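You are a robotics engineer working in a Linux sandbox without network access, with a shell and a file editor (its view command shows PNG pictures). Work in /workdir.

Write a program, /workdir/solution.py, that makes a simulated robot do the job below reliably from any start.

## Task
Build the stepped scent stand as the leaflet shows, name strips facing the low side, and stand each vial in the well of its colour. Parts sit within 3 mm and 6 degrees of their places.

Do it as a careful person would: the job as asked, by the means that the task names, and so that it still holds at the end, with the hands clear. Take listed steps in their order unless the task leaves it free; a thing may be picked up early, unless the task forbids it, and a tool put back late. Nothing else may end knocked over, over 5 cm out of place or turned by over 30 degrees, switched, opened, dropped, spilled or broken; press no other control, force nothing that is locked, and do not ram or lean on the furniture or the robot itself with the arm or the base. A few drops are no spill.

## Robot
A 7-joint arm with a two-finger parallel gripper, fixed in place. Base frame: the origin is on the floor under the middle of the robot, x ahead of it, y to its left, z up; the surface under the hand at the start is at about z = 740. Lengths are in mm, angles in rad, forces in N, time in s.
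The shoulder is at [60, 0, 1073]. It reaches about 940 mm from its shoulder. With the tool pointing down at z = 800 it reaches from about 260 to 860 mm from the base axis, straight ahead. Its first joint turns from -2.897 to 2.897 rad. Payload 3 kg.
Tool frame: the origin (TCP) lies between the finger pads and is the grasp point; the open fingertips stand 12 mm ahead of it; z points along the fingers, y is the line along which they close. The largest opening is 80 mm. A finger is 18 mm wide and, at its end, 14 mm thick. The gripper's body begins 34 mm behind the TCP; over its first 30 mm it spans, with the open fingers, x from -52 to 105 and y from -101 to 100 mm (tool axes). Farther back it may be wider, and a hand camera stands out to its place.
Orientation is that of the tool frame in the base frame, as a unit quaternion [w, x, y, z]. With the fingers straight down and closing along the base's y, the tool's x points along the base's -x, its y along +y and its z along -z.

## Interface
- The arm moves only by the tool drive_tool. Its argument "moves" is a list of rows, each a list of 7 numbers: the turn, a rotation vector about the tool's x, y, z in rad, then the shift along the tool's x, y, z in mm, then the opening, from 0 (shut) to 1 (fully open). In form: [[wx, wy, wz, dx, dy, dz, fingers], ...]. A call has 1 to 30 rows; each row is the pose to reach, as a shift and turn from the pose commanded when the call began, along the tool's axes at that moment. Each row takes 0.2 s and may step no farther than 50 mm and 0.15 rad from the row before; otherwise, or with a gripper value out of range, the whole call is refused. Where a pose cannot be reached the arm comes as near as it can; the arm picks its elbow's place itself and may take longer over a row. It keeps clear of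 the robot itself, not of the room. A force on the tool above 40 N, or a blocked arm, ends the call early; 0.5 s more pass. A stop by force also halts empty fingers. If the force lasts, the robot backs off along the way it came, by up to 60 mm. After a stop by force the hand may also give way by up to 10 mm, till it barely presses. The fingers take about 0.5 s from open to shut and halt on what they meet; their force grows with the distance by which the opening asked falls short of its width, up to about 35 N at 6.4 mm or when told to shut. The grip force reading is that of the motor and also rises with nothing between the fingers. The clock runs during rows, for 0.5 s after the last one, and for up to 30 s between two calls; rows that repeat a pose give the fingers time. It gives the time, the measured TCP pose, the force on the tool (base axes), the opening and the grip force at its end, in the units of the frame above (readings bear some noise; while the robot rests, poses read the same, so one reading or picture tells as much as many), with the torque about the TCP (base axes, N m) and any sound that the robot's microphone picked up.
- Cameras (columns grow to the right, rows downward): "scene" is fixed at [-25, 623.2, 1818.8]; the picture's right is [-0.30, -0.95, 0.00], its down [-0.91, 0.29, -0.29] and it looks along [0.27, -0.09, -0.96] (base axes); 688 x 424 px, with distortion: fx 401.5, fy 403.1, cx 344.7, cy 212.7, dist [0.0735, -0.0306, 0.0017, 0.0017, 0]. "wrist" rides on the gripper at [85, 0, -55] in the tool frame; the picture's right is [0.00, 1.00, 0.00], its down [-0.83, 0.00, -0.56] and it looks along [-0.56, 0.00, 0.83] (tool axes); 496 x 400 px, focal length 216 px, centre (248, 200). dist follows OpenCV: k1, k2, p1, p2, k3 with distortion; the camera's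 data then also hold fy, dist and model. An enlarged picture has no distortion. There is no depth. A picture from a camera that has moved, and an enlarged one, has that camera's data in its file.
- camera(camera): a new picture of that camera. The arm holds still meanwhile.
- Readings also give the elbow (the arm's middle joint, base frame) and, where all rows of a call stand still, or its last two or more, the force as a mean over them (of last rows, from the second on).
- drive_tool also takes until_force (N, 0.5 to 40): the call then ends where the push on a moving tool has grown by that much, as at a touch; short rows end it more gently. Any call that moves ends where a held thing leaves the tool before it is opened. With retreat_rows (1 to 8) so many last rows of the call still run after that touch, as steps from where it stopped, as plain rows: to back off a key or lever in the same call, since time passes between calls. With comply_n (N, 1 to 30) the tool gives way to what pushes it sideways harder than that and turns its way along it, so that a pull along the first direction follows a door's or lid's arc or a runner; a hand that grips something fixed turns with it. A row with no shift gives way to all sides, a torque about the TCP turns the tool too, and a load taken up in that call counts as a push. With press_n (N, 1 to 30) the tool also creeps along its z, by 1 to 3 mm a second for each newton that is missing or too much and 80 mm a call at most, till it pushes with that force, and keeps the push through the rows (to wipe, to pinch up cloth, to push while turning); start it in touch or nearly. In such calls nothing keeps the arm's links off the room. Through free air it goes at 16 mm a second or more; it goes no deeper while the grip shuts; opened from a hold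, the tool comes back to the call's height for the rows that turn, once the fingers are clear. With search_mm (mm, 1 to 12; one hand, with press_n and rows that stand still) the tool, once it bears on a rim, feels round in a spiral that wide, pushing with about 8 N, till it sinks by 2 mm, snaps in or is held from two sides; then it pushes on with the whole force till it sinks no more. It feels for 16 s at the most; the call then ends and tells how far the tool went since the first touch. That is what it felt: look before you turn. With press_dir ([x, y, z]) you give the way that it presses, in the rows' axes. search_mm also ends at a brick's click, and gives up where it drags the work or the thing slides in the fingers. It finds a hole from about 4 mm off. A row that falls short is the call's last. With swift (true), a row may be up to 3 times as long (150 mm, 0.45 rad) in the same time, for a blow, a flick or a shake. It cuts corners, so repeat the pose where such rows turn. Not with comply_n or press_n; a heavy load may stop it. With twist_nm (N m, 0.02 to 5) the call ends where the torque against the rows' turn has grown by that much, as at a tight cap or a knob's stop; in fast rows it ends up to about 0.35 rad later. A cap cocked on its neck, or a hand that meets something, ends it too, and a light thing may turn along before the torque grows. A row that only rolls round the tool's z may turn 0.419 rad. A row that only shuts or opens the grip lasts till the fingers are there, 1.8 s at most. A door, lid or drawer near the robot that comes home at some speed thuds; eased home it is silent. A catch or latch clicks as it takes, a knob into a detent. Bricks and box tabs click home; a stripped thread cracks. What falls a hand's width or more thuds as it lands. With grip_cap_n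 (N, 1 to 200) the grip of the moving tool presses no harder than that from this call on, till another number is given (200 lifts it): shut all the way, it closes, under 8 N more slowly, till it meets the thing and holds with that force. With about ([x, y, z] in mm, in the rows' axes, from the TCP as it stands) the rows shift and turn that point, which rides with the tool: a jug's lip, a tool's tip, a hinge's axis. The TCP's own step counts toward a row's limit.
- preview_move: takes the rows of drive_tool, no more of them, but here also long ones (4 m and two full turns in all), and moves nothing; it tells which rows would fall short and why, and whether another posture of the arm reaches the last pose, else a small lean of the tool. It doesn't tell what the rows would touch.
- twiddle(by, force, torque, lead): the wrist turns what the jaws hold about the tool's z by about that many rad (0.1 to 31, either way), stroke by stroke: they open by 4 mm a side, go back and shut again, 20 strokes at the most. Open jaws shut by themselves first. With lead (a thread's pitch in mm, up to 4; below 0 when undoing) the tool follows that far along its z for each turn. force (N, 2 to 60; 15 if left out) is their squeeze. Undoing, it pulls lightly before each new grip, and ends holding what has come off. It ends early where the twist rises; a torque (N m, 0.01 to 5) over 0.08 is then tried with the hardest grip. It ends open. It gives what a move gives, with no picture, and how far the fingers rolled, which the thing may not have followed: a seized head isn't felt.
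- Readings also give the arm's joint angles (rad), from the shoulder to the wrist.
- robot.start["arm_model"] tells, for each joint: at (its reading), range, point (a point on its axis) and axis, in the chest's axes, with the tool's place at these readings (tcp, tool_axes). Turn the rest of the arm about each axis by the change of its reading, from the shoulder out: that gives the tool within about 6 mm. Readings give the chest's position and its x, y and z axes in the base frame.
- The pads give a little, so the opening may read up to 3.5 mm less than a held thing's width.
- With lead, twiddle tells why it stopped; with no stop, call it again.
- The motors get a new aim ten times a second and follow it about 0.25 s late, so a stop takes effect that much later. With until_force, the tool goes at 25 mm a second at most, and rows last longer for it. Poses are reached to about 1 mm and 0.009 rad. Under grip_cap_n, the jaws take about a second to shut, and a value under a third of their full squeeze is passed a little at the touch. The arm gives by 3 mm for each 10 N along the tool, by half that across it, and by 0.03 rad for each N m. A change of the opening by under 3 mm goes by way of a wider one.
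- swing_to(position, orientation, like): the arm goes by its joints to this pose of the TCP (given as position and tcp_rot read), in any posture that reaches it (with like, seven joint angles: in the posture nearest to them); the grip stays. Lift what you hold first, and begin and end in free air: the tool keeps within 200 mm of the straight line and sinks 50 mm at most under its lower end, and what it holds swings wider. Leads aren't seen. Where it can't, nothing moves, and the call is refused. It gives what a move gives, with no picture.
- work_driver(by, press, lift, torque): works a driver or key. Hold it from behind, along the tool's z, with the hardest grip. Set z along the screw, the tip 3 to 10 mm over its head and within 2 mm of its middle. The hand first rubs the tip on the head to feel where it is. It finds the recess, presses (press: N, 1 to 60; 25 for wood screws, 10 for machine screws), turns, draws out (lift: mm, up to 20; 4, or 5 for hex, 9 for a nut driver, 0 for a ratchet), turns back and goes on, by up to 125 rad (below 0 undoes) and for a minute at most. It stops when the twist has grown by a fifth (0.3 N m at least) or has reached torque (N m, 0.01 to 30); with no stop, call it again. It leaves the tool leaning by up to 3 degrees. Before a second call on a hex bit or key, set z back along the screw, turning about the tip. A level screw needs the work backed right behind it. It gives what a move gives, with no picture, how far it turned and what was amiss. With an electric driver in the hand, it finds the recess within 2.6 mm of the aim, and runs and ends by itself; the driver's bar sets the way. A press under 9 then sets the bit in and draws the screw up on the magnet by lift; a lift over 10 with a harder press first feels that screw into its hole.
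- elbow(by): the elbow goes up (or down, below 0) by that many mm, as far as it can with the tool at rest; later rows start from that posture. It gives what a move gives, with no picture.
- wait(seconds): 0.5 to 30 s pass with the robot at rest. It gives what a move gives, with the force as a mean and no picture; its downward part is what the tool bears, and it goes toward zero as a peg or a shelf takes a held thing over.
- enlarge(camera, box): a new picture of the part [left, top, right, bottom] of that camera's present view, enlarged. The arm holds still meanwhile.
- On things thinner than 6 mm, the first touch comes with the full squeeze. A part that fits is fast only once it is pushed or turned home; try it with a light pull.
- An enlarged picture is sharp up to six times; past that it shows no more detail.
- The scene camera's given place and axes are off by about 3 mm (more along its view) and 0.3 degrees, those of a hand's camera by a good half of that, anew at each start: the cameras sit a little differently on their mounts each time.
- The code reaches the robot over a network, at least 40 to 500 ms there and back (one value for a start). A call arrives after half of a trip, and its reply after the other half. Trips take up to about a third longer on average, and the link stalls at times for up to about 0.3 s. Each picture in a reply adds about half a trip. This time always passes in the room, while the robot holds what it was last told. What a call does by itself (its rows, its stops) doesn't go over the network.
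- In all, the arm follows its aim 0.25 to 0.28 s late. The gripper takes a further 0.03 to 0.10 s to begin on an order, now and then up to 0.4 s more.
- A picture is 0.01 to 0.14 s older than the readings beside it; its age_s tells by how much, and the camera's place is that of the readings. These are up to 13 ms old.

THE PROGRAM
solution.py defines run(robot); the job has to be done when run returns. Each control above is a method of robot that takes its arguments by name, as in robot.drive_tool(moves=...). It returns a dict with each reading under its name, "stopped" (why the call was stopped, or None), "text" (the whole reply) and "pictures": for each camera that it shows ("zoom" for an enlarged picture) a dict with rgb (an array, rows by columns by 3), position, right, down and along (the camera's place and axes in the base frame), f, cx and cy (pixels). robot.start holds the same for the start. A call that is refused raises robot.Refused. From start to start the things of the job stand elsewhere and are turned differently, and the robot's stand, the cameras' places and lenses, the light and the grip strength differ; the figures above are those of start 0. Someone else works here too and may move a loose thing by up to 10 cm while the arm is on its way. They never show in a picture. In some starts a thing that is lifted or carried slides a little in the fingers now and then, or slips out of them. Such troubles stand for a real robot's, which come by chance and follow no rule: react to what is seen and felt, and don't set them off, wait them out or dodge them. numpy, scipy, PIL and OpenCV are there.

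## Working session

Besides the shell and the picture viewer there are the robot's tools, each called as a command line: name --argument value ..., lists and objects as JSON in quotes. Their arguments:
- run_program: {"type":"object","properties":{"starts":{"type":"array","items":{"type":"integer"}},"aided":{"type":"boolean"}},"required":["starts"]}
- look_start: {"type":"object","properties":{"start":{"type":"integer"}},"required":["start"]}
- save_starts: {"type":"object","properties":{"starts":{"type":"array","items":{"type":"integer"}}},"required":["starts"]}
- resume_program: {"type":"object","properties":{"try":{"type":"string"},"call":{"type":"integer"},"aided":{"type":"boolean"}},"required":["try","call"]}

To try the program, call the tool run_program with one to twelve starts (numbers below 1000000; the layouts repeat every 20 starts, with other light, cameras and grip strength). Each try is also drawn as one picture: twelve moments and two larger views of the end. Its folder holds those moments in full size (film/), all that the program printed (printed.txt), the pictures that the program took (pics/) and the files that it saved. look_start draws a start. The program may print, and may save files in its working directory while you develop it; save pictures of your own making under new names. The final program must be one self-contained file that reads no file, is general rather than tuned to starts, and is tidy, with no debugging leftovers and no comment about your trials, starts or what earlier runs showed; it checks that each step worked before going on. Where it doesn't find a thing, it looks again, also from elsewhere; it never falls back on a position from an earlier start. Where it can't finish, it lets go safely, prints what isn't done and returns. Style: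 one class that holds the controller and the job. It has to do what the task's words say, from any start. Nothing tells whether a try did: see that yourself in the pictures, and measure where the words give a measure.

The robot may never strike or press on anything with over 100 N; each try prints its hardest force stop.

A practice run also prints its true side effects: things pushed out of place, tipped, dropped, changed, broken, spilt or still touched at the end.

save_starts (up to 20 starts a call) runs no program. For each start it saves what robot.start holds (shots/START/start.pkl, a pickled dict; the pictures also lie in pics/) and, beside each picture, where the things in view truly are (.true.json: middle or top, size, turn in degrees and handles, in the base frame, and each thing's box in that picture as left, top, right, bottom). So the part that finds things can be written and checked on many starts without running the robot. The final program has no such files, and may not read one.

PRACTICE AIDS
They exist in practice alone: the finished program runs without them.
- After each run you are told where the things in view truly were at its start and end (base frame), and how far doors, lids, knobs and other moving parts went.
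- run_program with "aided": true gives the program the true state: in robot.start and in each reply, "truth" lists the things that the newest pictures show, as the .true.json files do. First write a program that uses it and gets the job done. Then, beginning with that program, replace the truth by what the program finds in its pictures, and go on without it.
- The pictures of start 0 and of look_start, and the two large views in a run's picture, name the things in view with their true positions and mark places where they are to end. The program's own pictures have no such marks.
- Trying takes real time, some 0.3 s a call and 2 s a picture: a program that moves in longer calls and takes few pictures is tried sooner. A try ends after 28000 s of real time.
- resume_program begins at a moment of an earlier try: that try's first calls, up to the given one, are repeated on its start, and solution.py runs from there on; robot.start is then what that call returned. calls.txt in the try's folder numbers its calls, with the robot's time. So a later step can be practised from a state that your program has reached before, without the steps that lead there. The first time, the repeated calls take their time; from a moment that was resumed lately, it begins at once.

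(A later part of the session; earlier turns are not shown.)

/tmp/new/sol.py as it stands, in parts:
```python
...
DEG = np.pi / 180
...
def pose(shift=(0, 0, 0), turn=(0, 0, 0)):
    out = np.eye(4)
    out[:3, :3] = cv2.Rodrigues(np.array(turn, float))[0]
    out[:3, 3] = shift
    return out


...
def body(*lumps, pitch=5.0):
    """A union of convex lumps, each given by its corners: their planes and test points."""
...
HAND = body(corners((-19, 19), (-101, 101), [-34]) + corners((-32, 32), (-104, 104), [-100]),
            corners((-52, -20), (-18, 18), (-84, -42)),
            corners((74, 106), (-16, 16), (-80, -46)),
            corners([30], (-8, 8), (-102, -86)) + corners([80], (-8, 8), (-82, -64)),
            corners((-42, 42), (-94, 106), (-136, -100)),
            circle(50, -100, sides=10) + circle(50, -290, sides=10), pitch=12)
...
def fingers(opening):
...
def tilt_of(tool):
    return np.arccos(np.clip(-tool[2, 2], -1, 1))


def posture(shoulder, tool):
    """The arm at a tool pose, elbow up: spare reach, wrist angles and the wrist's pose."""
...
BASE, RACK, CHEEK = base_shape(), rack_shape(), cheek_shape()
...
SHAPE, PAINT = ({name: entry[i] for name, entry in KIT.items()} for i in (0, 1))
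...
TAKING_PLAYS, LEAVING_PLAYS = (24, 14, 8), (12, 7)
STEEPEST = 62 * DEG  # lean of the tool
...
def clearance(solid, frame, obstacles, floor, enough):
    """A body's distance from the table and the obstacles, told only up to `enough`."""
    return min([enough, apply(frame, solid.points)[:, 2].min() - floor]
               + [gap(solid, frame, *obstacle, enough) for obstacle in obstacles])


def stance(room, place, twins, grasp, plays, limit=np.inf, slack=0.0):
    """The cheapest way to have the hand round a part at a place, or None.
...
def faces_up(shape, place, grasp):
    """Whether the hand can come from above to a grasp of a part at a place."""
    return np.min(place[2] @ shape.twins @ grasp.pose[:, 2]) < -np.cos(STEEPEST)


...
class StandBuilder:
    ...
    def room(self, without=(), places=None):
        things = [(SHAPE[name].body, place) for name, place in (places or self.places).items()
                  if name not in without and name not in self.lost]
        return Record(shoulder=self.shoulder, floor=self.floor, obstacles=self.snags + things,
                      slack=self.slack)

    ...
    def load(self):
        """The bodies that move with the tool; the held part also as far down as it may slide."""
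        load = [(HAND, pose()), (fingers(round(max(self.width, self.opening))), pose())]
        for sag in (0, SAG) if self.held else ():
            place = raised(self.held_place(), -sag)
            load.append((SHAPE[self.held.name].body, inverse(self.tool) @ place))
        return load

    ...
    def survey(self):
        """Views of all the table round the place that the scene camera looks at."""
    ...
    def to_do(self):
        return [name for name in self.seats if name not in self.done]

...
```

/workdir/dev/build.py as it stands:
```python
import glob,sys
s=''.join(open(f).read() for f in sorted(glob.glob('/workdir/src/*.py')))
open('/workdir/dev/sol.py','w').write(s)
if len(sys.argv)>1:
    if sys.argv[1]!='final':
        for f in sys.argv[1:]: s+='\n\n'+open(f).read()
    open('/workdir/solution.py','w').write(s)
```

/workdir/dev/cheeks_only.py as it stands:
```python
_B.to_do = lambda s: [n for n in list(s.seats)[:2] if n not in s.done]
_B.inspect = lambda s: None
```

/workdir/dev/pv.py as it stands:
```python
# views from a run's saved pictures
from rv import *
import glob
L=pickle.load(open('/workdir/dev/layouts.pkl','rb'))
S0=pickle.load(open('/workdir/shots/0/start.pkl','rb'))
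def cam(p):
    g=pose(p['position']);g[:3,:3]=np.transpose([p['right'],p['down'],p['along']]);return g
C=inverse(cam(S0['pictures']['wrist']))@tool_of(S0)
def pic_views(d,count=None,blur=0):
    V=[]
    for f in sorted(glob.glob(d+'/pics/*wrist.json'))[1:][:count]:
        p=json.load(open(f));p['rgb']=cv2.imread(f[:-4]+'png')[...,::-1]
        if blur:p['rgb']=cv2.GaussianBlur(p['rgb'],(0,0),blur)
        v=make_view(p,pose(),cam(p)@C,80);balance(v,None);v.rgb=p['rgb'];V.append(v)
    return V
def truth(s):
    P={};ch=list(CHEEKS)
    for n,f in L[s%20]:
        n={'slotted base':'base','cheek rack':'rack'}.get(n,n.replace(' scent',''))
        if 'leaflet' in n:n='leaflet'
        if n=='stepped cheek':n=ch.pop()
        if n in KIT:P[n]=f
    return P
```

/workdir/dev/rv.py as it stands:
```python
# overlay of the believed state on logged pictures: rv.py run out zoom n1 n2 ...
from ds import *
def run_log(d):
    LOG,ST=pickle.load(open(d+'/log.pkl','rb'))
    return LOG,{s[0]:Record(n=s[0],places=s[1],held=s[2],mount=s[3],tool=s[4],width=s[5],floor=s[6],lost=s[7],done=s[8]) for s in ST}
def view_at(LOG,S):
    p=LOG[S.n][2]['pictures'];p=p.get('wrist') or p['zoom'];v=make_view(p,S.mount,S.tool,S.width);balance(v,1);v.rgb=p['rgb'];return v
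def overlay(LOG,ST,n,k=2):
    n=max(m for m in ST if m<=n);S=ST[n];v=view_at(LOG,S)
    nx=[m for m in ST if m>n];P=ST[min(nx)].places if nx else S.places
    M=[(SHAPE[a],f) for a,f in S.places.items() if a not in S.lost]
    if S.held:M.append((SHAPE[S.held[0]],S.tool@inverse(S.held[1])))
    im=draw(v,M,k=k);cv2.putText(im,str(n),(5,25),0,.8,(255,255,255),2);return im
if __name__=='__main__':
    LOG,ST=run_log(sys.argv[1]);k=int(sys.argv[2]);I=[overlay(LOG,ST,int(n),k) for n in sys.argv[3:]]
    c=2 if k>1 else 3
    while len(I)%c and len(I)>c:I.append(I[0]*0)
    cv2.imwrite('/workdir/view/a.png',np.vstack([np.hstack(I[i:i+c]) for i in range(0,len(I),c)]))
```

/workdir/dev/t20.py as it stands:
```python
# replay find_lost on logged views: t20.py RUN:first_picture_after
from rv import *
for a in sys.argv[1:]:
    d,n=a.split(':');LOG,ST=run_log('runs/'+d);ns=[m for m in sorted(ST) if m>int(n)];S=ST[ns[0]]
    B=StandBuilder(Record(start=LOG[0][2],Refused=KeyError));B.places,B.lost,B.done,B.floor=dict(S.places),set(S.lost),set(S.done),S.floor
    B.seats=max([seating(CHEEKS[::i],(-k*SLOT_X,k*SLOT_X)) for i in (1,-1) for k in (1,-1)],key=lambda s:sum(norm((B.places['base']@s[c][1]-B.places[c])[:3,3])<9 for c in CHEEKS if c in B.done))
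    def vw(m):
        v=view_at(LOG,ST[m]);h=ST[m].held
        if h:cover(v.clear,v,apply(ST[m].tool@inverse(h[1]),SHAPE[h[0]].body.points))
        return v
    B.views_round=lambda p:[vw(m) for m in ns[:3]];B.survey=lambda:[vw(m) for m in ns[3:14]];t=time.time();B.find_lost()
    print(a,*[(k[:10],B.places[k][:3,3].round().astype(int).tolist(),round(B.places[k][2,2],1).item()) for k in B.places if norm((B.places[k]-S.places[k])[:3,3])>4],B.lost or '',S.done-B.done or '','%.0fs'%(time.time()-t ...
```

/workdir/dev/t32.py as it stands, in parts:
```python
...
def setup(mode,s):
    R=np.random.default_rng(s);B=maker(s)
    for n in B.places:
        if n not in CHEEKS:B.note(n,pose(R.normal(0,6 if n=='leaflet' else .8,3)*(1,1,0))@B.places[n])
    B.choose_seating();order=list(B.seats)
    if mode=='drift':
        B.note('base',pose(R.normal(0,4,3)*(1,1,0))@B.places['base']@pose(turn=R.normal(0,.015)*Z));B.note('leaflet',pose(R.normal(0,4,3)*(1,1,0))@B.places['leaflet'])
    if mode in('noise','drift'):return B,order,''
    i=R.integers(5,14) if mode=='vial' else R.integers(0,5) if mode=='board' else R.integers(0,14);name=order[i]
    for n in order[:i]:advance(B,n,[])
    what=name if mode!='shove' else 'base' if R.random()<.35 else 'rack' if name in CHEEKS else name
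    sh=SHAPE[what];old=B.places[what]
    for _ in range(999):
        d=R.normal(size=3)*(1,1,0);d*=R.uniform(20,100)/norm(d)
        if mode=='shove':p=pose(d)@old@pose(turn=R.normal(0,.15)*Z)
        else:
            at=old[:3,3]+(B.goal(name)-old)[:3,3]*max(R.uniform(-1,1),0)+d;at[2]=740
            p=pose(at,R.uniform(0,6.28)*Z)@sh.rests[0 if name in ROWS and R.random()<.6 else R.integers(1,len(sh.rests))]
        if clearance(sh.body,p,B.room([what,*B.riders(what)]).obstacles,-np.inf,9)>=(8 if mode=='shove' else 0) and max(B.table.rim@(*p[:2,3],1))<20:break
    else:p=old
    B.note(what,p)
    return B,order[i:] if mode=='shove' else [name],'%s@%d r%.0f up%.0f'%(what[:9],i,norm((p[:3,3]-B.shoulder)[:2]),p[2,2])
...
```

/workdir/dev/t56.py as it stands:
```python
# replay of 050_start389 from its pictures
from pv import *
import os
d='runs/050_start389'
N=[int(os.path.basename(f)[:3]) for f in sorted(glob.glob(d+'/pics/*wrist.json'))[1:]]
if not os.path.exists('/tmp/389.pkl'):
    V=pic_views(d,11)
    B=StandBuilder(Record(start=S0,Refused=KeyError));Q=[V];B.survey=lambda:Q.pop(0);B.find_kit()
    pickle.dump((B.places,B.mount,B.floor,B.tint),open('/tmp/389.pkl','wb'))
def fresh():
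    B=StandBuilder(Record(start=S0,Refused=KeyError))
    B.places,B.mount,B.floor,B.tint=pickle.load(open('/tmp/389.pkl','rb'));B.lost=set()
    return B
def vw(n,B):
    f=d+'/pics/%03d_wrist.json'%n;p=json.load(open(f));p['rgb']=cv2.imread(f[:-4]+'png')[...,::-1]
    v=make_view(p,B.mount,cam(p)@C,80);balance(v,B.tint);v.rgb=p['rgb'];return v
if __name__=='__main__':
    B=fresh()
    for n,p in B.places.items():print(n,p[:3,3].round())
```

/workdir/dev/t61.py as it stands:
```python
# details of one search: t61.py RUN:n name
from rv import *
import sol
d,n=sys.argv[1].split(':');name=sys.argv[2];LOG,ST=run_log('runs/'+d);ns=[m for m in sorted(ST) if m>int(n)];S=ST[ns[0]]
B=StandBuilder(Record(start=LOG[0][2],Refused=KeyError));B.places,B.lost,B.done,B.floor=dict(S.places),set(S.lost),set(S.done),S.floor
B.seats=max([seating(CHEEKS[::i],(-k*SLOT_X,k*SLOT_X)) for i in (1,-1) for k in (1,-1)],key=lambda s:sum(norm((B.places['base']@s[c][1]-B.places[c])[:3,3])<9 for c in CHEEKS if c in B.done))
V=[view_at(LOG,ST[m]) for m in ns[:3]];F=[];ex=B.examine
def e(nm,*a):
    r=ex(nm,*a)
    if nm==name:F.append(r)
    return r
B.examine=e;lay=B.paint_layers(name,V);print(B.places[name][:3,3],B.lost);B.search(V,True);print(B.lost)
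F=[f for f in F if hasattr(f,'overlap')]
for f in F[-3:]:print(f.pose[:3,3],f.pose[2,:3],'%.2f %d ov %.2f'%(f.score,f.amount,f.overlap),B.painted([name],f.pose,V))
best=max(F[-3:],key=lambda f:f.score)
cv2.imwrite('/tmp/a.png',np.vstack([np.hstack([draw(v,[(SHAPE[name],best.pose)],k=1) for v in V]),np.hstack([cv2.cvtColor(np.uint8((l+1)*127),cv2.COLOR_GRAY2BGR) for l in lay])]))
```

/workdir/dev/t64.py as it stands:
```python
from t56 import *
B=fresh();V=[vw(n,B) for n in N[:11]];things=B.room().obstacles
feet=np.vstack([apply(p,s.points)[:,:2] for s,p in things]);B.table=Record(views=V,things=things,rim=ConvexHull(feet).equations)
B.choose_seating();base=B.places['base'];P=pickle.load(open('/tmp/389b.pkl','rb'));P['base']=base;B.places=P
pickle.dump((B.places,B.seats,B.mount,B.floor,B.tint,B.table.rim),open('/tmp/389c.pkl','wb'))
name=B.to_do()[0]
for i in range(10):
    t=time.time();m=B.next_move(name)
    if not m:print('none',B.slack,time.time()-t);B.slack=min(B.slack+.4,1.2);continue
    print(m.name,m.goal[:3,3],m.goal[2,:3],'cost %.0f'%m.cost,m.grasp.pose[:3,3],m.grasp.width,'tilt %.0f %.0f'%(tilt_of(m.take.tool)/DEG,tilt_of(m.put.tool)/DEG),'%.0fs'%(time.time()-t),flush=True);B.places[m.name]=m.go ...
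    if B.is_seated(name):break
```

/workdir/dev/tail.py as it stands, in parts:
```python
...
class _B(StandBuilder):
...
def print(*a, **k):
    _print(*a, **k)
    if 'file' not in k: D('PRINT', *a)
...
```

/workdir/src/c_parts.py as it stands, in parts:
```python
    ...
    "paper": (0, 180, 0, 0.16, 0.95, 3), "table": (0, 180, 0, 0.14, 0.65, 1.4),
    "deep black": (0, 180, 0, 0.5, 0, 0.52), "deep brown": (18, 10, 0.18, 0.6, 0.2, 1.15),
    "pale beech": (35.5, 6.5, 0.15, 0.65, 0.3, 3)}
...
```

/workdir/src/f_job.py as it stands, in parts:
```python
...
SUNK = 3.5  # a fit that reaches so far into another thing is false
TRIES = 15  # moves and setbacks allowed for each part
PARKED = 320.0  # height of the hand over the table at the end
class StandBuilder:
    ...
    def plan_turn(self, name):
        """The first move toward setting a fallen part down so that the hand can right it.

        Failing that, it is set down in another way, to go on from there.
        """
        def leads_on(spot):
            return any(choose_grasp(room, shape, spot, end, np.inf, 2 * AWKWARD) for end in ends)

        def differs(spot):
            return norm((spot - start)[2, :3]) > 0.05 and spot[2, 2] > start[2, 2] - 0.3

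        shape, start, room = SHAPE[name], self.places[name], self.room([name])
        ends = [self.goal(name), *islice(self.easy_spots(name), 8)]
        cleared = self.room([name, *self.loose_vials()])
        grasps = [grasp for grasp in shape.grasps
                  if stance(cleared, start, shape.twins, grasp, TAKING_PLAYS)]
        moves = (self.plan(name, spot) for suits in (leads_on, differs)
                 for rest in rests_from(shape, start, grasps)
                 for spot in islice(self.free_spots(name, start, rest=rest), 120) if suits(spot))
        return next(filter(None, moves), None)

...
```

```bash
cd /workdir && export OMP_NUM_THREADS=1; cat > dev/t65.py <<'EOF'
from t56 import *
B=fresh();V=[vw(n,B) for n in N[:11]];things=B.room().obstacles
B.places,B.seats,_,_,_,rim=pickle.load(open('/tmp/389c.pkl','rb'));B.table=Record(views=V,things=things,rim=rim)
name=B.to_do()[0];start=B.places[name];room=B.room([name]);print(B.shoulder,name)
for g in CHEEK.grasps:
    tool=start@g.pose
    if tilt_of(tool)<STEEPEST and g.width>20:
        arm=posture(B.shoulder,tool);s=stance(room,start,CHEEK.twins,g,TAKING_PLAYS)
        print(g.width,'tilt %.0f spare %.0f bend %.0f tw %.0f roll %.0f'%(tilt_of(tool)/DEG,arm.spare,arm.bend/DEG,arm.twist/DEG,arm.roll/DEG),'hand %.0f'%clearance(HAND,tool,room.obstacles,room.floor,15),'tips %.0f'%clearance(fingers(g.width+8),tool,room.obstacles,room.floor-5,6),s and round(s.cost))
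EOF
python3 dev/t65.py
```

```text
[  59.9    0.  1073. ] second cheek
50 tilt 50 spare -151 bend 119 tw 13 roll -16 hand -17 tips -7 None
50 tilt 55 spare -168 bend 124 tw 15 roll -17 hand -17 tips -7 None
50 tilt 60 spare -185 bend 128 tw 16 roll -17 hand -17 tips -7 None
50 tilt 60 spare -185 bend 128 tw 16 roll -197 hand -41 tips -7 None
50 tilt 55 spare -168 bend 124 tw 15 roll -197 hand -33 tips -7 None
50 tilt 50 spare -151 bend 119 tw 13 roll -196 hand -24 tips -7 None
50 tilt 45 spare -131 bend 115 tw 12 roll -16 hand -17 tips 2 None
50 tilt 45 spare -131 bend 115 tw 12 roll -196 hand -17 tips 2 None
50 tilt 40 spare -112 bend 111 tw 11 roll -16 hand -17 tips 2 None
50 tilt 40 spare -112 bend 111 tw 11 roll -196 hand -17 tips 2 None
50 tilt 35 spare -94 bend 106 tw 10 roll -16 hand -17 tips 2 None
50 tilt 35 spare -94 bend 106 tw 10 roll -196 hand -17 tips 2 None
50 tilt 30 spare -75 bend 101 tw 8 roll -16 hand -17 tips 2 None
50 tilt 30 spare -75 bend 101 tw 8 roll -196 hand -17 tips 2 None
50 tilt 20 spare -37 bend 91 tw 6 roll -17 hand -15 tips -0 None
50 tilt 20 spare -37 bend 91 tw 6 roll -197 hand -15 tips -0 None
50 tilt 0 spare 34 bend 54 tw 0 roll -19 hand -11 tips 1 None
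50 tilt 0 spare 34 bend 54 tw 0 roll -199 hand -11 tips 1 None
50 tilt 20 spare 87 bend 22 tw 17 roll -34 hand -7 tips -0 None
50 tilt 20 spare 87 bend 22 tw 17 roll -214 hand -7 tips -0 None
60 tilt 20 spare 35 bend 75 tw 5 roll -102 hand 15 tips -11 None
60 tilt 20 spare 35 bend 75 tw 5 roll 78 hand 15 tips -11 None
60 tilt 0 spare 107 bend 41 tw 0 roll -105 hand 15 tips 1 None
60 tilt 0 spare 107 bend 41 tw 0 roll 75 hand 15 tips 1 None
60 tilt 20 spare 159 bend 11 tw 22 roll -125 hand -1 tips 0 None
60 tilt 20 spare 159 bend 11 tw 22 roll 55 hand -1 tips 0 None
42 tilt 20 spare 50 bend 72 tw 4 roll -100 hand 11 tips -9 None
42 tilt 20 spare 50 bend 72 tw 4 roll 80 hand 11 tips -9 None
42 tilt 0 spare 123 bend 39 tw 0 roll -103 hand 10 tips 1 None
42 tilt 0 spare 123 bend 39 tw 0 roll 77 hand 10 tips 1 None
42 tilt 20 spare 175 bend 9 tw 21 roll -122 hand 4 tips -1 None
42 tilt 20 spare 175 bend 9 tw 21 roll 58 hand 4 tips -1 None
```

```bash
cd /workdir && export OMP_NUM_THREADS=1; python3 - <<'EOF'
import sys;sys.path.insert(0,'dev');from rp import rep
rep('src/f_job.py','''        shape, start, room = SHAPE[name], self.places[name], self.room([name])
        ends = [self.goal''','''        def can_be_raised(spot):
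            return any(stance(room, spot, shape.twins, grasp, TAKING_PLAYS)
                       for grasp in shape.grasps if faces_up(shape, pose(), grasp))

        shape, start, room = SHAPE[name], self.places[name], self.room([name])
        ends = [self.goal''','for suits in (leads_on, differs)','for suits in (leads_on, differs, can_be_raised)')
rep('dev/t32.py',"R.integers(0,5) if mode=='board' else","R.integers(0,5) if mode=='board' else R.integers(0,2) if mode=='onbase' else",
"        else:\n            at=","""        elif mode=='onbase':
            p=B.places['base']@pose((R.uniform(-70,70),R.uniform(-40,40),22.1),R.uniform(0,6.28)*Z)@sh.rests[R.integers(1,3)]@pose(-sh.body.centre)
        else:\n            at=""")
EOF
python3 dev/build.py; python3 dev/t64.py; cat dev/t8.py | head -20
```

```text
none 0.0 1.581864833831787
second cheek [748.46 353.15 766.08] [ 1.  0. -0.] cost 26 [  9.2 -21.   30. ] 60 tilt 0 0 6s
second cheek [710.27 392.73 761.58] [-0.  0.  1.] cost 47 [10.96 50.   87.72] 50 tilt 35 55 4s
second cheek [776.48 456.61 749.58] [-0.  0.  1.] cost 12 [ 1.27 50.   89.72] 50 tilt 25 25 1s
# offline dry run of the planner
from plan_draw import *
import sol,os
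L=pickle.load(open('dev/layouts.pkl','rb'))
def maker(s):
    B=StandBuilder(Record(start=pickle.load(open(f'shots/{s%20}/start.pkl','rb')),Refused=KeyError));ch=list(CHEEKS)
    for n,f in L[s%20]:
        n={'slotted base':'base','cheek rack':'rack'}.get(n,n.replace(' scent',''))
        if 'leaflet' in n:n='leaflet'
        if n=='stepped cheek':n=ch.pop()
        if n in KIT:B.places[n]=f
    B.lost=set()
    feet=np.vstack([apply(p,b.points)[:,:2] for b,p in B.room().obstacles])
    B.table=Record(views=[],things=[],rim=ConvexHull(feet).equations)
    return B
sol.colours_at=lambda *a:np.zeros((0,3))
def dry(B):
    o=[]
    for name in B.seats:
        for k in range(6):
```

```bash
cd /workdir && python3 - <<'EOF'
import pickle,json,base64
S=pickle.load(open('/tmp/389c.pkl','rb'));S0=pickle.load(open('shots/9/start.pkl','rb'));sc=json.load(open('runs/050_start389/pics/000_scene.json'))
import numpy as np
L=lambda x:{k:L(v) for k,v in x.items()} if isinstance(x,dict) else [L(v) for v in x] if isinstance(x,(tuple,list)) else x.tolist() if hasattr(x,'tolist') else x
open('dev/resume389.py','w').write('''_S=%r
_init=_B.__init__
def _i(s,r):
    r.start={**r.start,'arm_model':%r,'pictures':{'scene':%r}};_init(s,r)
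_B.__init__=_i
def _fk(s):
    s.places={k:np.array(v) for k,v in _S[0].items()};s.seats={k:(c,np.array(p)) for k,(c,p) in _S[1].items()}
    s.mount,s.floor,s.tint=np.array(_S[2]),_S[3],np.array(_S[4]);s.lost=set();things=s.room().obstacles;s.opening=0
    s.table=Record(views=s.survey(),things=things,rim=np.array(_S[5]))
    s.lost={'second cheek'};s.places['second cheek']=pose((644,329,790),44*DEG*Z)
_B.find_kit=_fk;_B.choose_seating=lambda s:None
'''%(L(S),L(S0['arm_model']),{k:sc[k] for k in('position','along')}))
EOF
python3 dev/build.py dev/tail.py dev/cheeks_only.py dev/resume389.py
```

```text
(no output)
```

resume_program --try "050_start389" --call 91

```text
start 389: the program ran to its end; ended at 443 s after 144 calls; force stops 0; side effects: none; picture: runs/052_start389/film.png
truly, at the start (base frame, mm): slotted base middle [710.0, 393.0, 751.0], turned 44.0 degrees; stepped cheek middle [799.0, 270.0, 799.0], turned -35.0 degrees; stepped cheek middle [852.0, 233.0, 799.0], turned -35.0 degrees; base note shelf middle [481.0, 561.0, 748.0], turned 57.0 degrees; brown scent vial middle [703.0, 129.0, 772.0], turned -171.0 degrees; red scent vial middle [843.0, 78.0, 772.0], turned -59.0 degrees; black scent vial middle [633.0, 143.0, 772.0], turned 120.0 degrees; heart note shelf middle [395.0, 679.0, 748.0], turned -112.0 degrees; pink scent vial middle [575.0, 188.0, 772.0], turned 10.0 degrees; purple scent vial middle [922.0, 163.0, 772.0], turned 116.0 degrees; blue scent vial middle [716.0, 60.0, 772.0], turned 37.0 degrees; top note shelf middle [573.0, 504.0, 748.0], turned -136.0 degrees; yellow scent vial middle [542.0, 347.0, 772.0], turned 164.0 degrees; orange scent vial middle [767.0, 103.0, 772.0], turned -4.0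 degrees; green scent vial middle [584.0, 245.0, 772.0], turned 23.0 degrees
truly, at the end (base frame, mm): slotted base middle [710.0, 393.0, 751.0], turned 44.0 degrees; stepped cheek middle [644.0, 329.0, 805.0], turned -136.0 degrees; stepped cheek middle [776.0, 457.0, 805.0], turned -136.0 degrees; base note shelf middle [481.0, 561.0, 748.0], turned 57.0 degrees; brown scent vial middle [703.0, 129.0, 772.0], turned -171.0 degrees; red scent vial middle [843.0, 78.0, 772.0], turned -59.0 degrees; black scent vial middle [633.0, 143.0, 772.0], turned 120.0 degrees; heart note shelf middle [395.0, 679.0, 748.0], turned -112.0 degrees; pink scent vial middle [575.0, 188.0, 772.0], turned 10.0 degrees; purple scent vial middle [922.0, 163.0, 772.0], turned 116.0 degrees; blue scent vial middle [716.0, 60.0, 772.0], turned 37.0 degrees; top note shelf middle [549.0, 502.0, 748.0], turned 46.0 degrees; yellow scent vial middle [542.0, 347.0, 772.0], turned 164.0 degrees; orange scent vial middle [767.0, 103.0, 772.0], turned -4.0 degrees; green scent vial middle [584.0, 245.0, 772.0], turned 23.0 degrees; cheek rack middle [825.0, 251.0, 749.0], turned -35.0 degrees
At the second cheek: the second cheek cannot be got at.
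At the second cheek: the second cheek cannot be got at.
The stand is built and filled.
```

```bash
cd /workdir && cp dev/keep/final7.py solution.py; grep -v '   \. ' runs/052_start389/dbg.txt | grep -v ' ex \|settled' | head -50; sleep 200; wc -l /tmp/new.txt
```

```text
29 PRINT At the second cheek: the second cheek cannot be got at.
35 PRINT At the second cheek: the second cheek cannot be got at.
41 TAKE second cheek  cost 27.4 [  9.2 -21.   30. ] tilt 0 0 open 80
50   lowered None over 0.1 [ -1.    0.9 -23.5] [0. 0. 0.]
53 PUT second cheek [748.1 353.  766.1]
55   fit <hand> 0.82 166 [ 0.5 -0.  -0.4] [ 0.1  0.1 -0.1]
57   fit <hand> 0.82 165 [-0.1  0.2 -0. ] [-0.   0.1 -0. ]
63   lowered None over 4.7 [  1.1   0.5 -14. ] [ 0.1 -0.1  0. ]
64   fit <hand> 0.91 138 [ 0.6 -0.2  0.2] [-0.  -0.2 -0.1]
67 TAKE second cheek  cost 45.8 [11.  50.  87.7] tilt 35 55 open 74
77   lowered None over 0.3 [ -0.2   0.4 -23.5] [-0.1  0.1 -0.6]
80 PUT second cheek [709.9 392.3 761.6]
83   fit <hand> 0.65 233 [ 1.  -0.   0.8] [ 0.1 -2.1 -0.4]
85   fit <hand> 0.67 232 [ 0.6  0.2 -0.1] [-0.1 -0.7 -0.1]
89   lowered None over 4.7 [  0.   -0.7 -15.2] [-0.1  0.1  0. ]
90   fit <hand> 0.65 233 [-0.1  0.  -0.2] [-0.1 -0.4 -0.1]
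93 TAKE second cheek  cost 11.8 [ 1.3 50.  89.7] tilt 25 25 open 74
102   lowered None over 0.8 [  0.2  -0.3 -22.4] [0.  0.1 0.1]
105 PUT second cheek seat
107   fit <hand> 0.65 264 [-0.2 -0.1  0.3] [-0.1 -0.8  0.1]
109   fit <hand> 0.68 259 [ 0.  -0.   0.2] [0.1 0.1 0.1]
115   lowered None over 4.8 [  0.7   0.2 -14.6] [ 0.2 -0.   0. ]
116   fit <hand> 0.62 200 [-0.4  0.  -0.1] [ 0.   0.4 -0.1]
119 TAKE first cheek  cost 2.9 [ 0.  35.5 82. ] tilt 10 10 open 33
128   lowered None over 0.6 [ -0.3   0.9 -22.5] [-0.1 -0.1 -0. ]
131 PUT first cheek seat
133   fit <hand> 0.74 125 [-0.7  0.1  0.1] [ 0.   0.3 -0. ]
135   fit <hand> 0.78 125 [ 0.1 -0.   0.5] [-0. -0. -0.]
139   lowered None over 4.3 [ -0.4   0.2 -15.4] [-0.1  0.2  0.1]
140   fit <hand> 0.80 125 [-0.1  0.  -0.5] [ 0.   0.  -0.1]
144 PRINT The stand is built and filled.
144 END real 295 cpu 64
43 /tmp/new.txt
```

View /workdir/runs/052_start389/film.png

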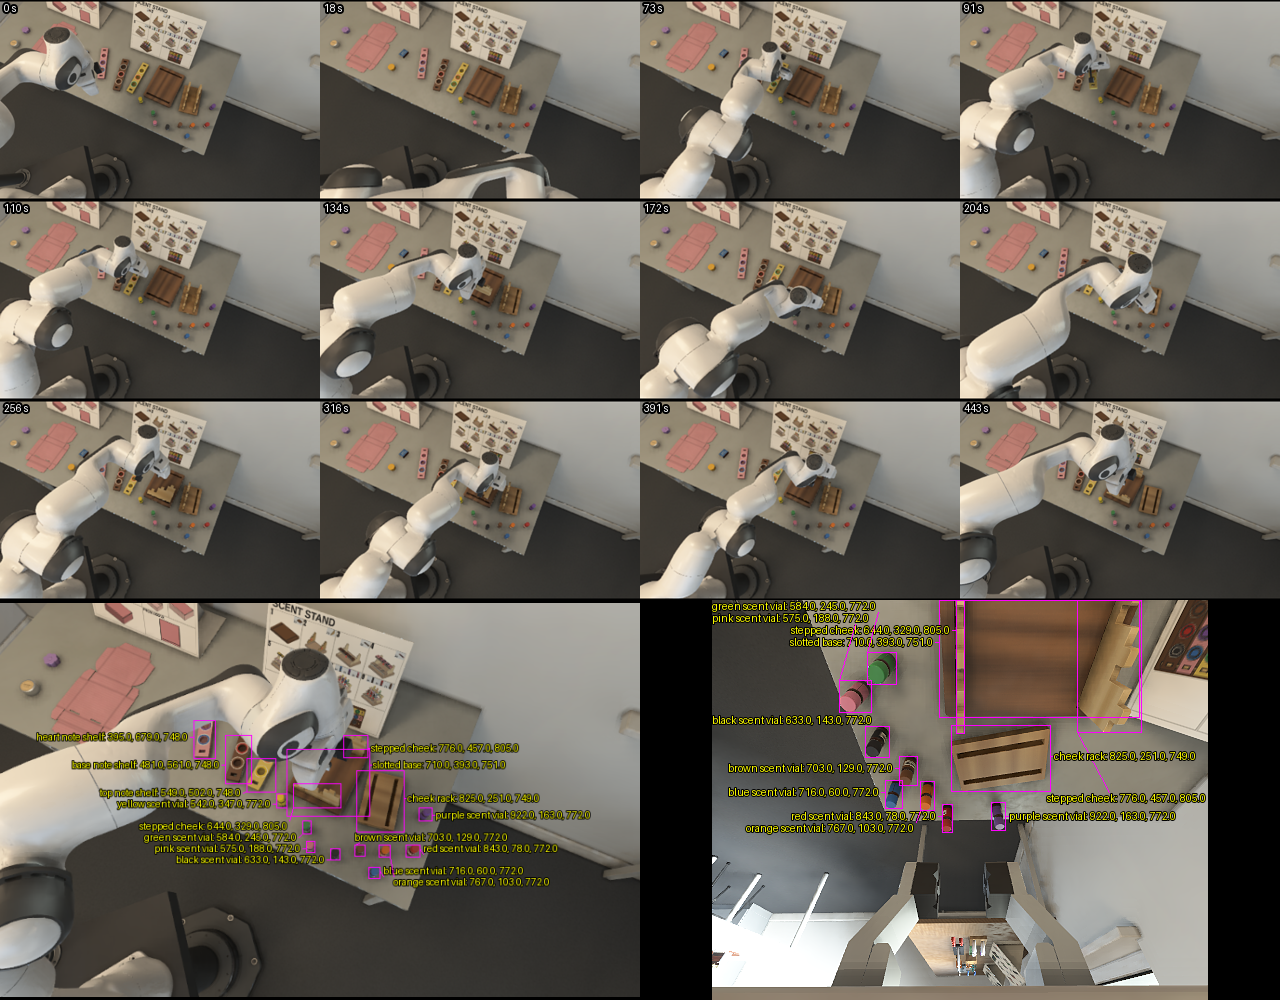

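```bash
cd /workdir && export OMP_NUM_THREADS=1; diff <(sort /tmp/old.txt | sed 's/ *[0-9]*s$//') <(sort /tmp/new.txt | sed 's/ *[0-9]*s$//'); (timeout 560 python3 dev/t32.py onbase 0 40 > /tmp/f1 2>&1 & timeout 560 python3 dev/t32.py onbase 40 80 > /tmp/f2 2>&1; wait); cat /tmp/f1 /tmp/f2
```

```text
3c3
< 020_start70:223 {'purple vial', 'first cheek', 'green vial'}
---
> 020_start70:223 ('first chee', [492, 384, 812], -0.3)
37c37
< 039_start230:819 ('brown vial', [303, 728, 749], 0.0) {'pink vial', 'red vial'}
---
> 039_start230:819 ('brown vial', [303, 728, 749], 0.0) {'red vial', 'pink vial'}
5 second ch@1 r745 up0 secon:XXXX 1s
9 second ch@1 r840 up0 secon:XXXX 6s
29 second ch@1 r680 up0 secon:XXXX 7s
30 second ch@1 r490 up0 secon:XXXX 1s
32 first che@1 r753 up0 P-pin:0 P-bro:0 P-bla:0 P-fir:18 fir:24 16s
onbase bad 4 of 40
49 second ch@1 r664 up0 secon:XXXX 6s
77 second ch@1 r501 up0 secon:XXXX 2s
onbase bad 2 of 40
```

```bash
cd /workdir && export OMP_NUM_THREADS=1; grep -vE "cheek|shelf|brown|black|pink|yellow" dev/falls.txt | grep -v "^01" | cut -d' ' -f1 > /tmp/cases2; (cat /tmp/cases2 | SOL=/tmp/old xargs -n1 python3 dev/t20.py > /tmp/old2.txt 2>&1 & cat /tmp/cases2 | xargs -n1 python3 dev/t20.py > /tmp/new2.txt 2>&1; wait); wc -l /tmp/new2.txt; diff <(sort /tmp/old2.txt | sed 's/ *[0-9]*s$//') <(sort /tmp/new2.txt | sed 's/ *[0-9]*s$//'); grep "{" /tmp/new2.txt; python3 dev/t61.py 022_start70:643 "black vial"
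```

```text
19 /tmp/new2.txt
039_start230:674 {'pink vial', 'red vial'}  70s
039_start234:618 ('red vial', [221, 587, 739], 1.0) {'black vial'}  31s
[342.62 498.32 872.23] {'black vial'}
{'black vial'}
[467.79 211.07 801.12] [ 0.01  0.02 -1.  ] 0.50 72 ov 1.05 [0.92]
[467.79 211.07 801.12] [-0.01 -0.02 -1.  ] 0.50 72 ov 1.05 [0.92]
[456.38 219.62 748.64] [-0.   -1.   -0.03] 0.36 75 ov 1.09 [1.]
```

View /tmp/a.png

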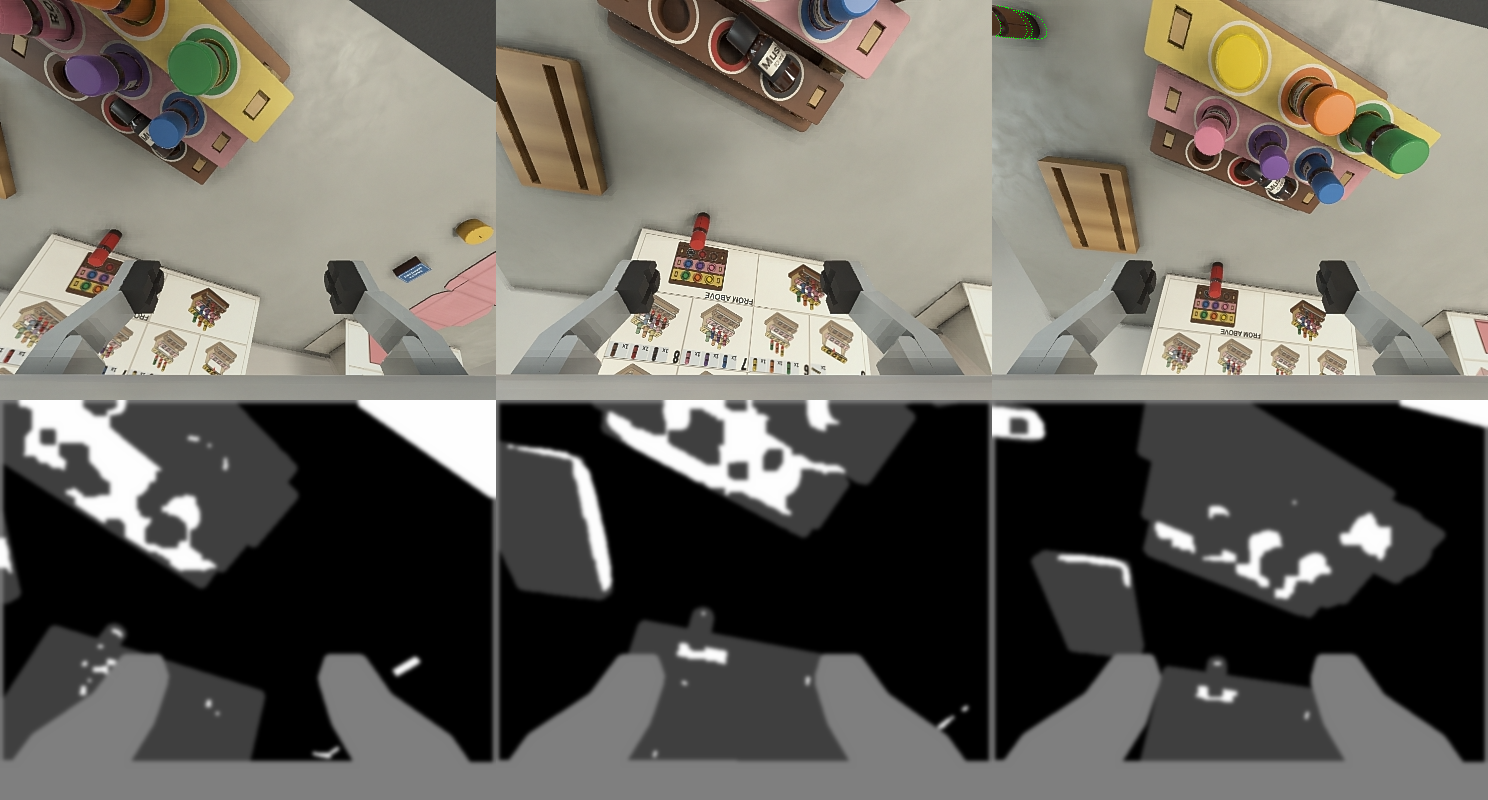

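```bash
cd /workdir && export OMP_NUM_THREADS=1; sed -i 's/"deep black": (0, 180, 0, 0.5, 0, 0.52)/"deep black": (0, 180, 0, 0.22, 0, 0.55)/' src/c_parts.py && python3 dev/build.py && python3 dev/t61.py 022_start70:643 "black vial"
```

```text
[342.62 498.32 872.23] {'black vial'}
set()
[335.6  503.17 803.09] [-0.86  0.51 -0.  ] 0.29 260 ov 0.81 [0.77]
[335.57 503.16 803.11] [-0.86  0.51 -0.  ] 0.29 260 ov 0.81 [0.77]
[335.58 503.17 803.11] [-0.86  0.51 -0.  ] 0.29 260 ov 0.81 [0.76]
```

View /tmp/a.png

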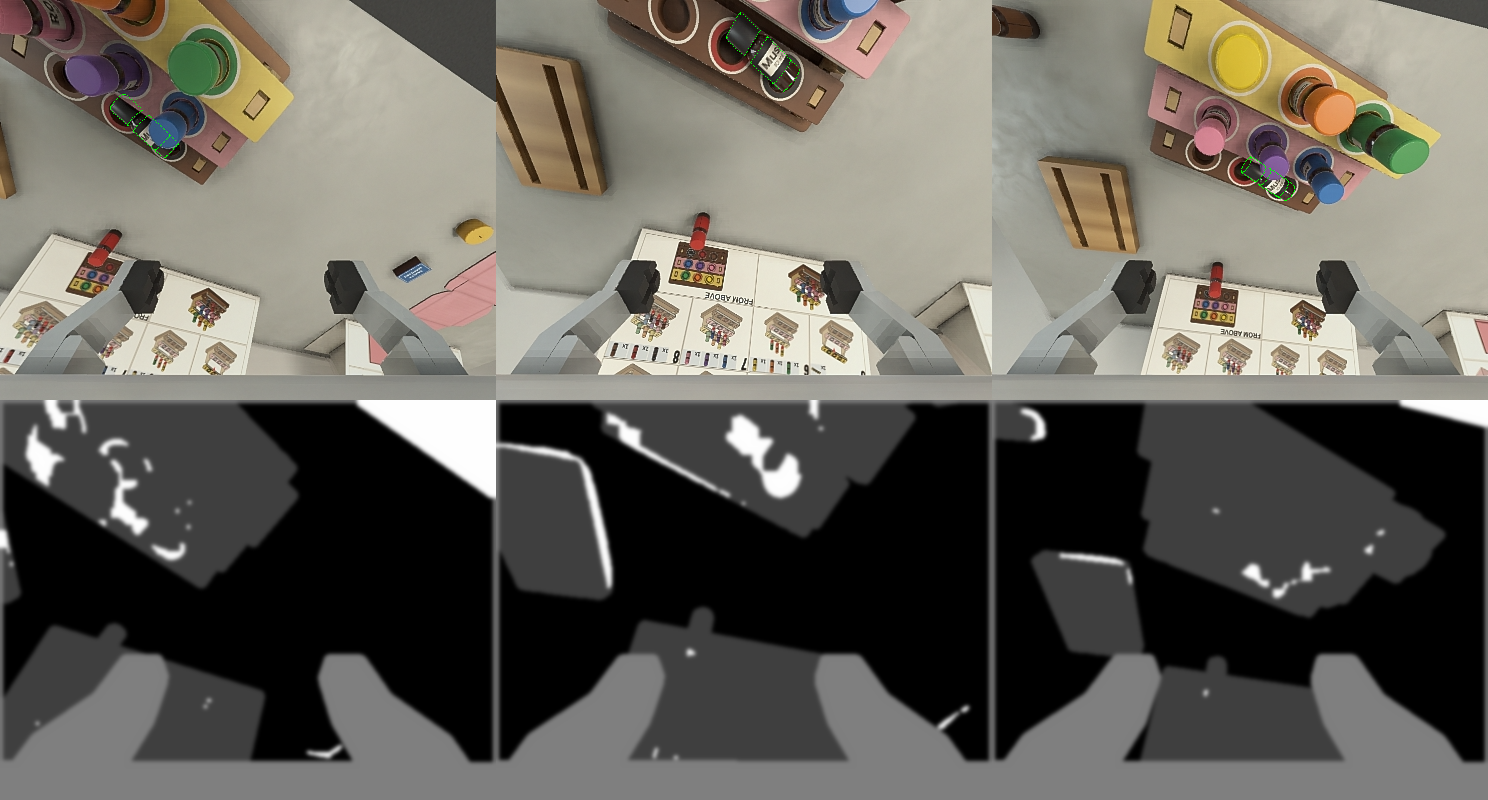

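```bash
cd /workdir && export OMP_NUM_THREADS=1; (grep black dev/falls.txt | cut -d' ' -f1; echo 039_start234:618; echo 039_start234:696) | xargs -P2 -n1 python3 dev/t20.py; python3 - <<'EOF'
import sys;sys.path.insert(0,'dev');from rp import rep
rep('src/f_job.py','TRIES = 15 ','TRIES = 20 ')
EOF
python3 dev/build.py; (timeout 400 python3 dev/t32.py board 0 60 > /tmp/f1 2>&1 & timeout 400 python3 dev/t32.py vial 0 50 > /tmp/f2 2>&1; wait); cat /tmp/f1 /tmp/f2
```

```text
022_start67:270 ('black vial', [608, 55, 740], 1.0)   8s
022_start70:643 ('black vial', [336, 503, 803], -0.0)   8s
039_start222:454 ('black vial', [479, 587, 740], 1.0)   7s
039_start226:522 ('black vial', [324, 504, 752], -0.0)   8s
039_start234:487 {'black vial'}  26s
039_start230:559 ('black vial', [509, 155, 751], 0.0) {'pink vial'}  40s
039_start234:618 ('red vial', [221, 587, 739], 1.0) {'black vial'}  32s
039_start234:696 ('brown vial', [492, 437, 751], -0.0) {'black vial'}  56s
12 second ch@0 r556 up0 P-top:2 P-pin:21 P-bro:0 P-sec:22 12s
15 first che@0 r852 up0 first:XXXX 1s
24 base note@2 r798 up0 base :XXXX 10s
31 second ch@1 r786 up0 secon:XXXX 0s
14 black via@11 r738 up0 black:XXXX 16s
```

```bash
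cd /workdir && python3 dev/build.py final && cp solution.py dev/keep/final8.py && diff dev/keep/final7.py solution.py; awk 'length>100' solution.py | wc -l; grep -n "environ\|open(\|pickle\|POWER" solution.py; grep -c "^class " solution.py; python3 -m pyflakes solution.py 2>&1 | head -3
```

```text
265c265,267
<     "deep black": (0, 180, 0, 0.5, 0, 0.52)}
---
>     "deep black": (0, 180, 0, 0.22, 0, 0.55), "deep brown": (18, 10, 0.18, 0.6, 0.2, 1.15),
>     "pale beech": (35.5, 6.5, 0.15, 0.65, 0.3, 3)}
> UNMISTAKABLE = {"black": "deep black", "brown": "deep brown", "beech": "pale beech"}
703c705
<     Elsewhere it is 0 on things of a like colour, -0.5 on other things and -1 beside them.
---
>     Elsewhere it is 0 on things of that paint, -0.5 on other things and -1 beside them.
709c711
<             if own == paint or {own, paint} <= {"brown", "beech"}:
---
>             if own == paint:
711c713
<     painted = is_paint(view.colour, "deep black" if paint == "black" else paint) * telling
---
>     painted = is_paint(view.colour, UNMISTAKABLE.get(paint, paint)) * telling
718a721,724
>     def breadth(pixels):
>         offsets = (pixels - pixels.mean(1, keepdims=True)) / pixels.shape[1] ** 0.5
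>         return np.linalg.det(offsets.transpose(0, 2, 1) @ offsets + np.eye(2)).clip(1) ** 0.25
> 
720,721c726,728
<         return sum(sample(layer, project(view, points)[0])
<                    for view, layer in zip(views, layers)).mean(1)
---
>         images = (project(view, points)[0] for view in views)
>         return sum(sample(layer, pixels).mean(1) * breadth(pixels) / 30
>                    for pixels, layer in zip(images, layers))
747,748c754,758
< def overlap(shape, frame, views, layers):
<     """How far a shape's silhouettes coincide with the patches of stray paint that they touch."""
---
> def overlap(shape, frame, views, layers, trusted=False):
>     """How far a shape's silhouettes coincide with the patches of stray paint that they touch.
> 
>     Where they lie on things of the same paint, they count only for a pose that is trusted.
>     """
754a765,766
>         blended = np.sum((view.clear > beside) & ~shadow) * trusted
>         both, either = both + blended, either + blended
995c1007,1008
< TRIES = 15  # moves and setbacks allowed for each part
---
> SUNK = 3.5  # a fit that reaches so far into another thing is false
> TRIES = 20  # moves and setbacks allowed for each part
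1344c1357,1358
<             found.overlap = overlap(shape, found.pose, views, layers)
---
>             trusted = found.score > PLAIN and sunk < SUNK
>             found.overlap = overlap(shape, found.pose, views, layers, trusted)
1355c1369
<                 if solid is SHELF.body or solid is BASE.body}
---
>                 if solid is BASE.body or solid is SHELF.body and shape is VIAL}
1357c1371
<                          for top, rest in product(tops, shape.rests if shape is VIAL else [])
---
>                          for top, rest in product(tops, shape.rests)
1387c1401
<                         and clearance(shape.body, clear_of_well, taken, -np.inf, 0) > -3.5):
---
>                         and clearance(shape.body, clear_of_well, taken, -np.inf, 0) > -SUNK):
1614a1629,1632
>         def can_be_raised(spot):
>             return any(stance(room, spot, shape.twins, grasp, TAKING_PLAYS)
>                        for grasp in shape.grasps if faces_up(shape, pose(), grasp))
> 
1620c1638
<         moves = (self.plan(name, spot) for suits in (leads_on, differs)
---
>         moves = (self.plan(name, spot) for suits in (leads_on, differs, can_be_raised)
0
1
python3.13: No module named pyflakes
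```

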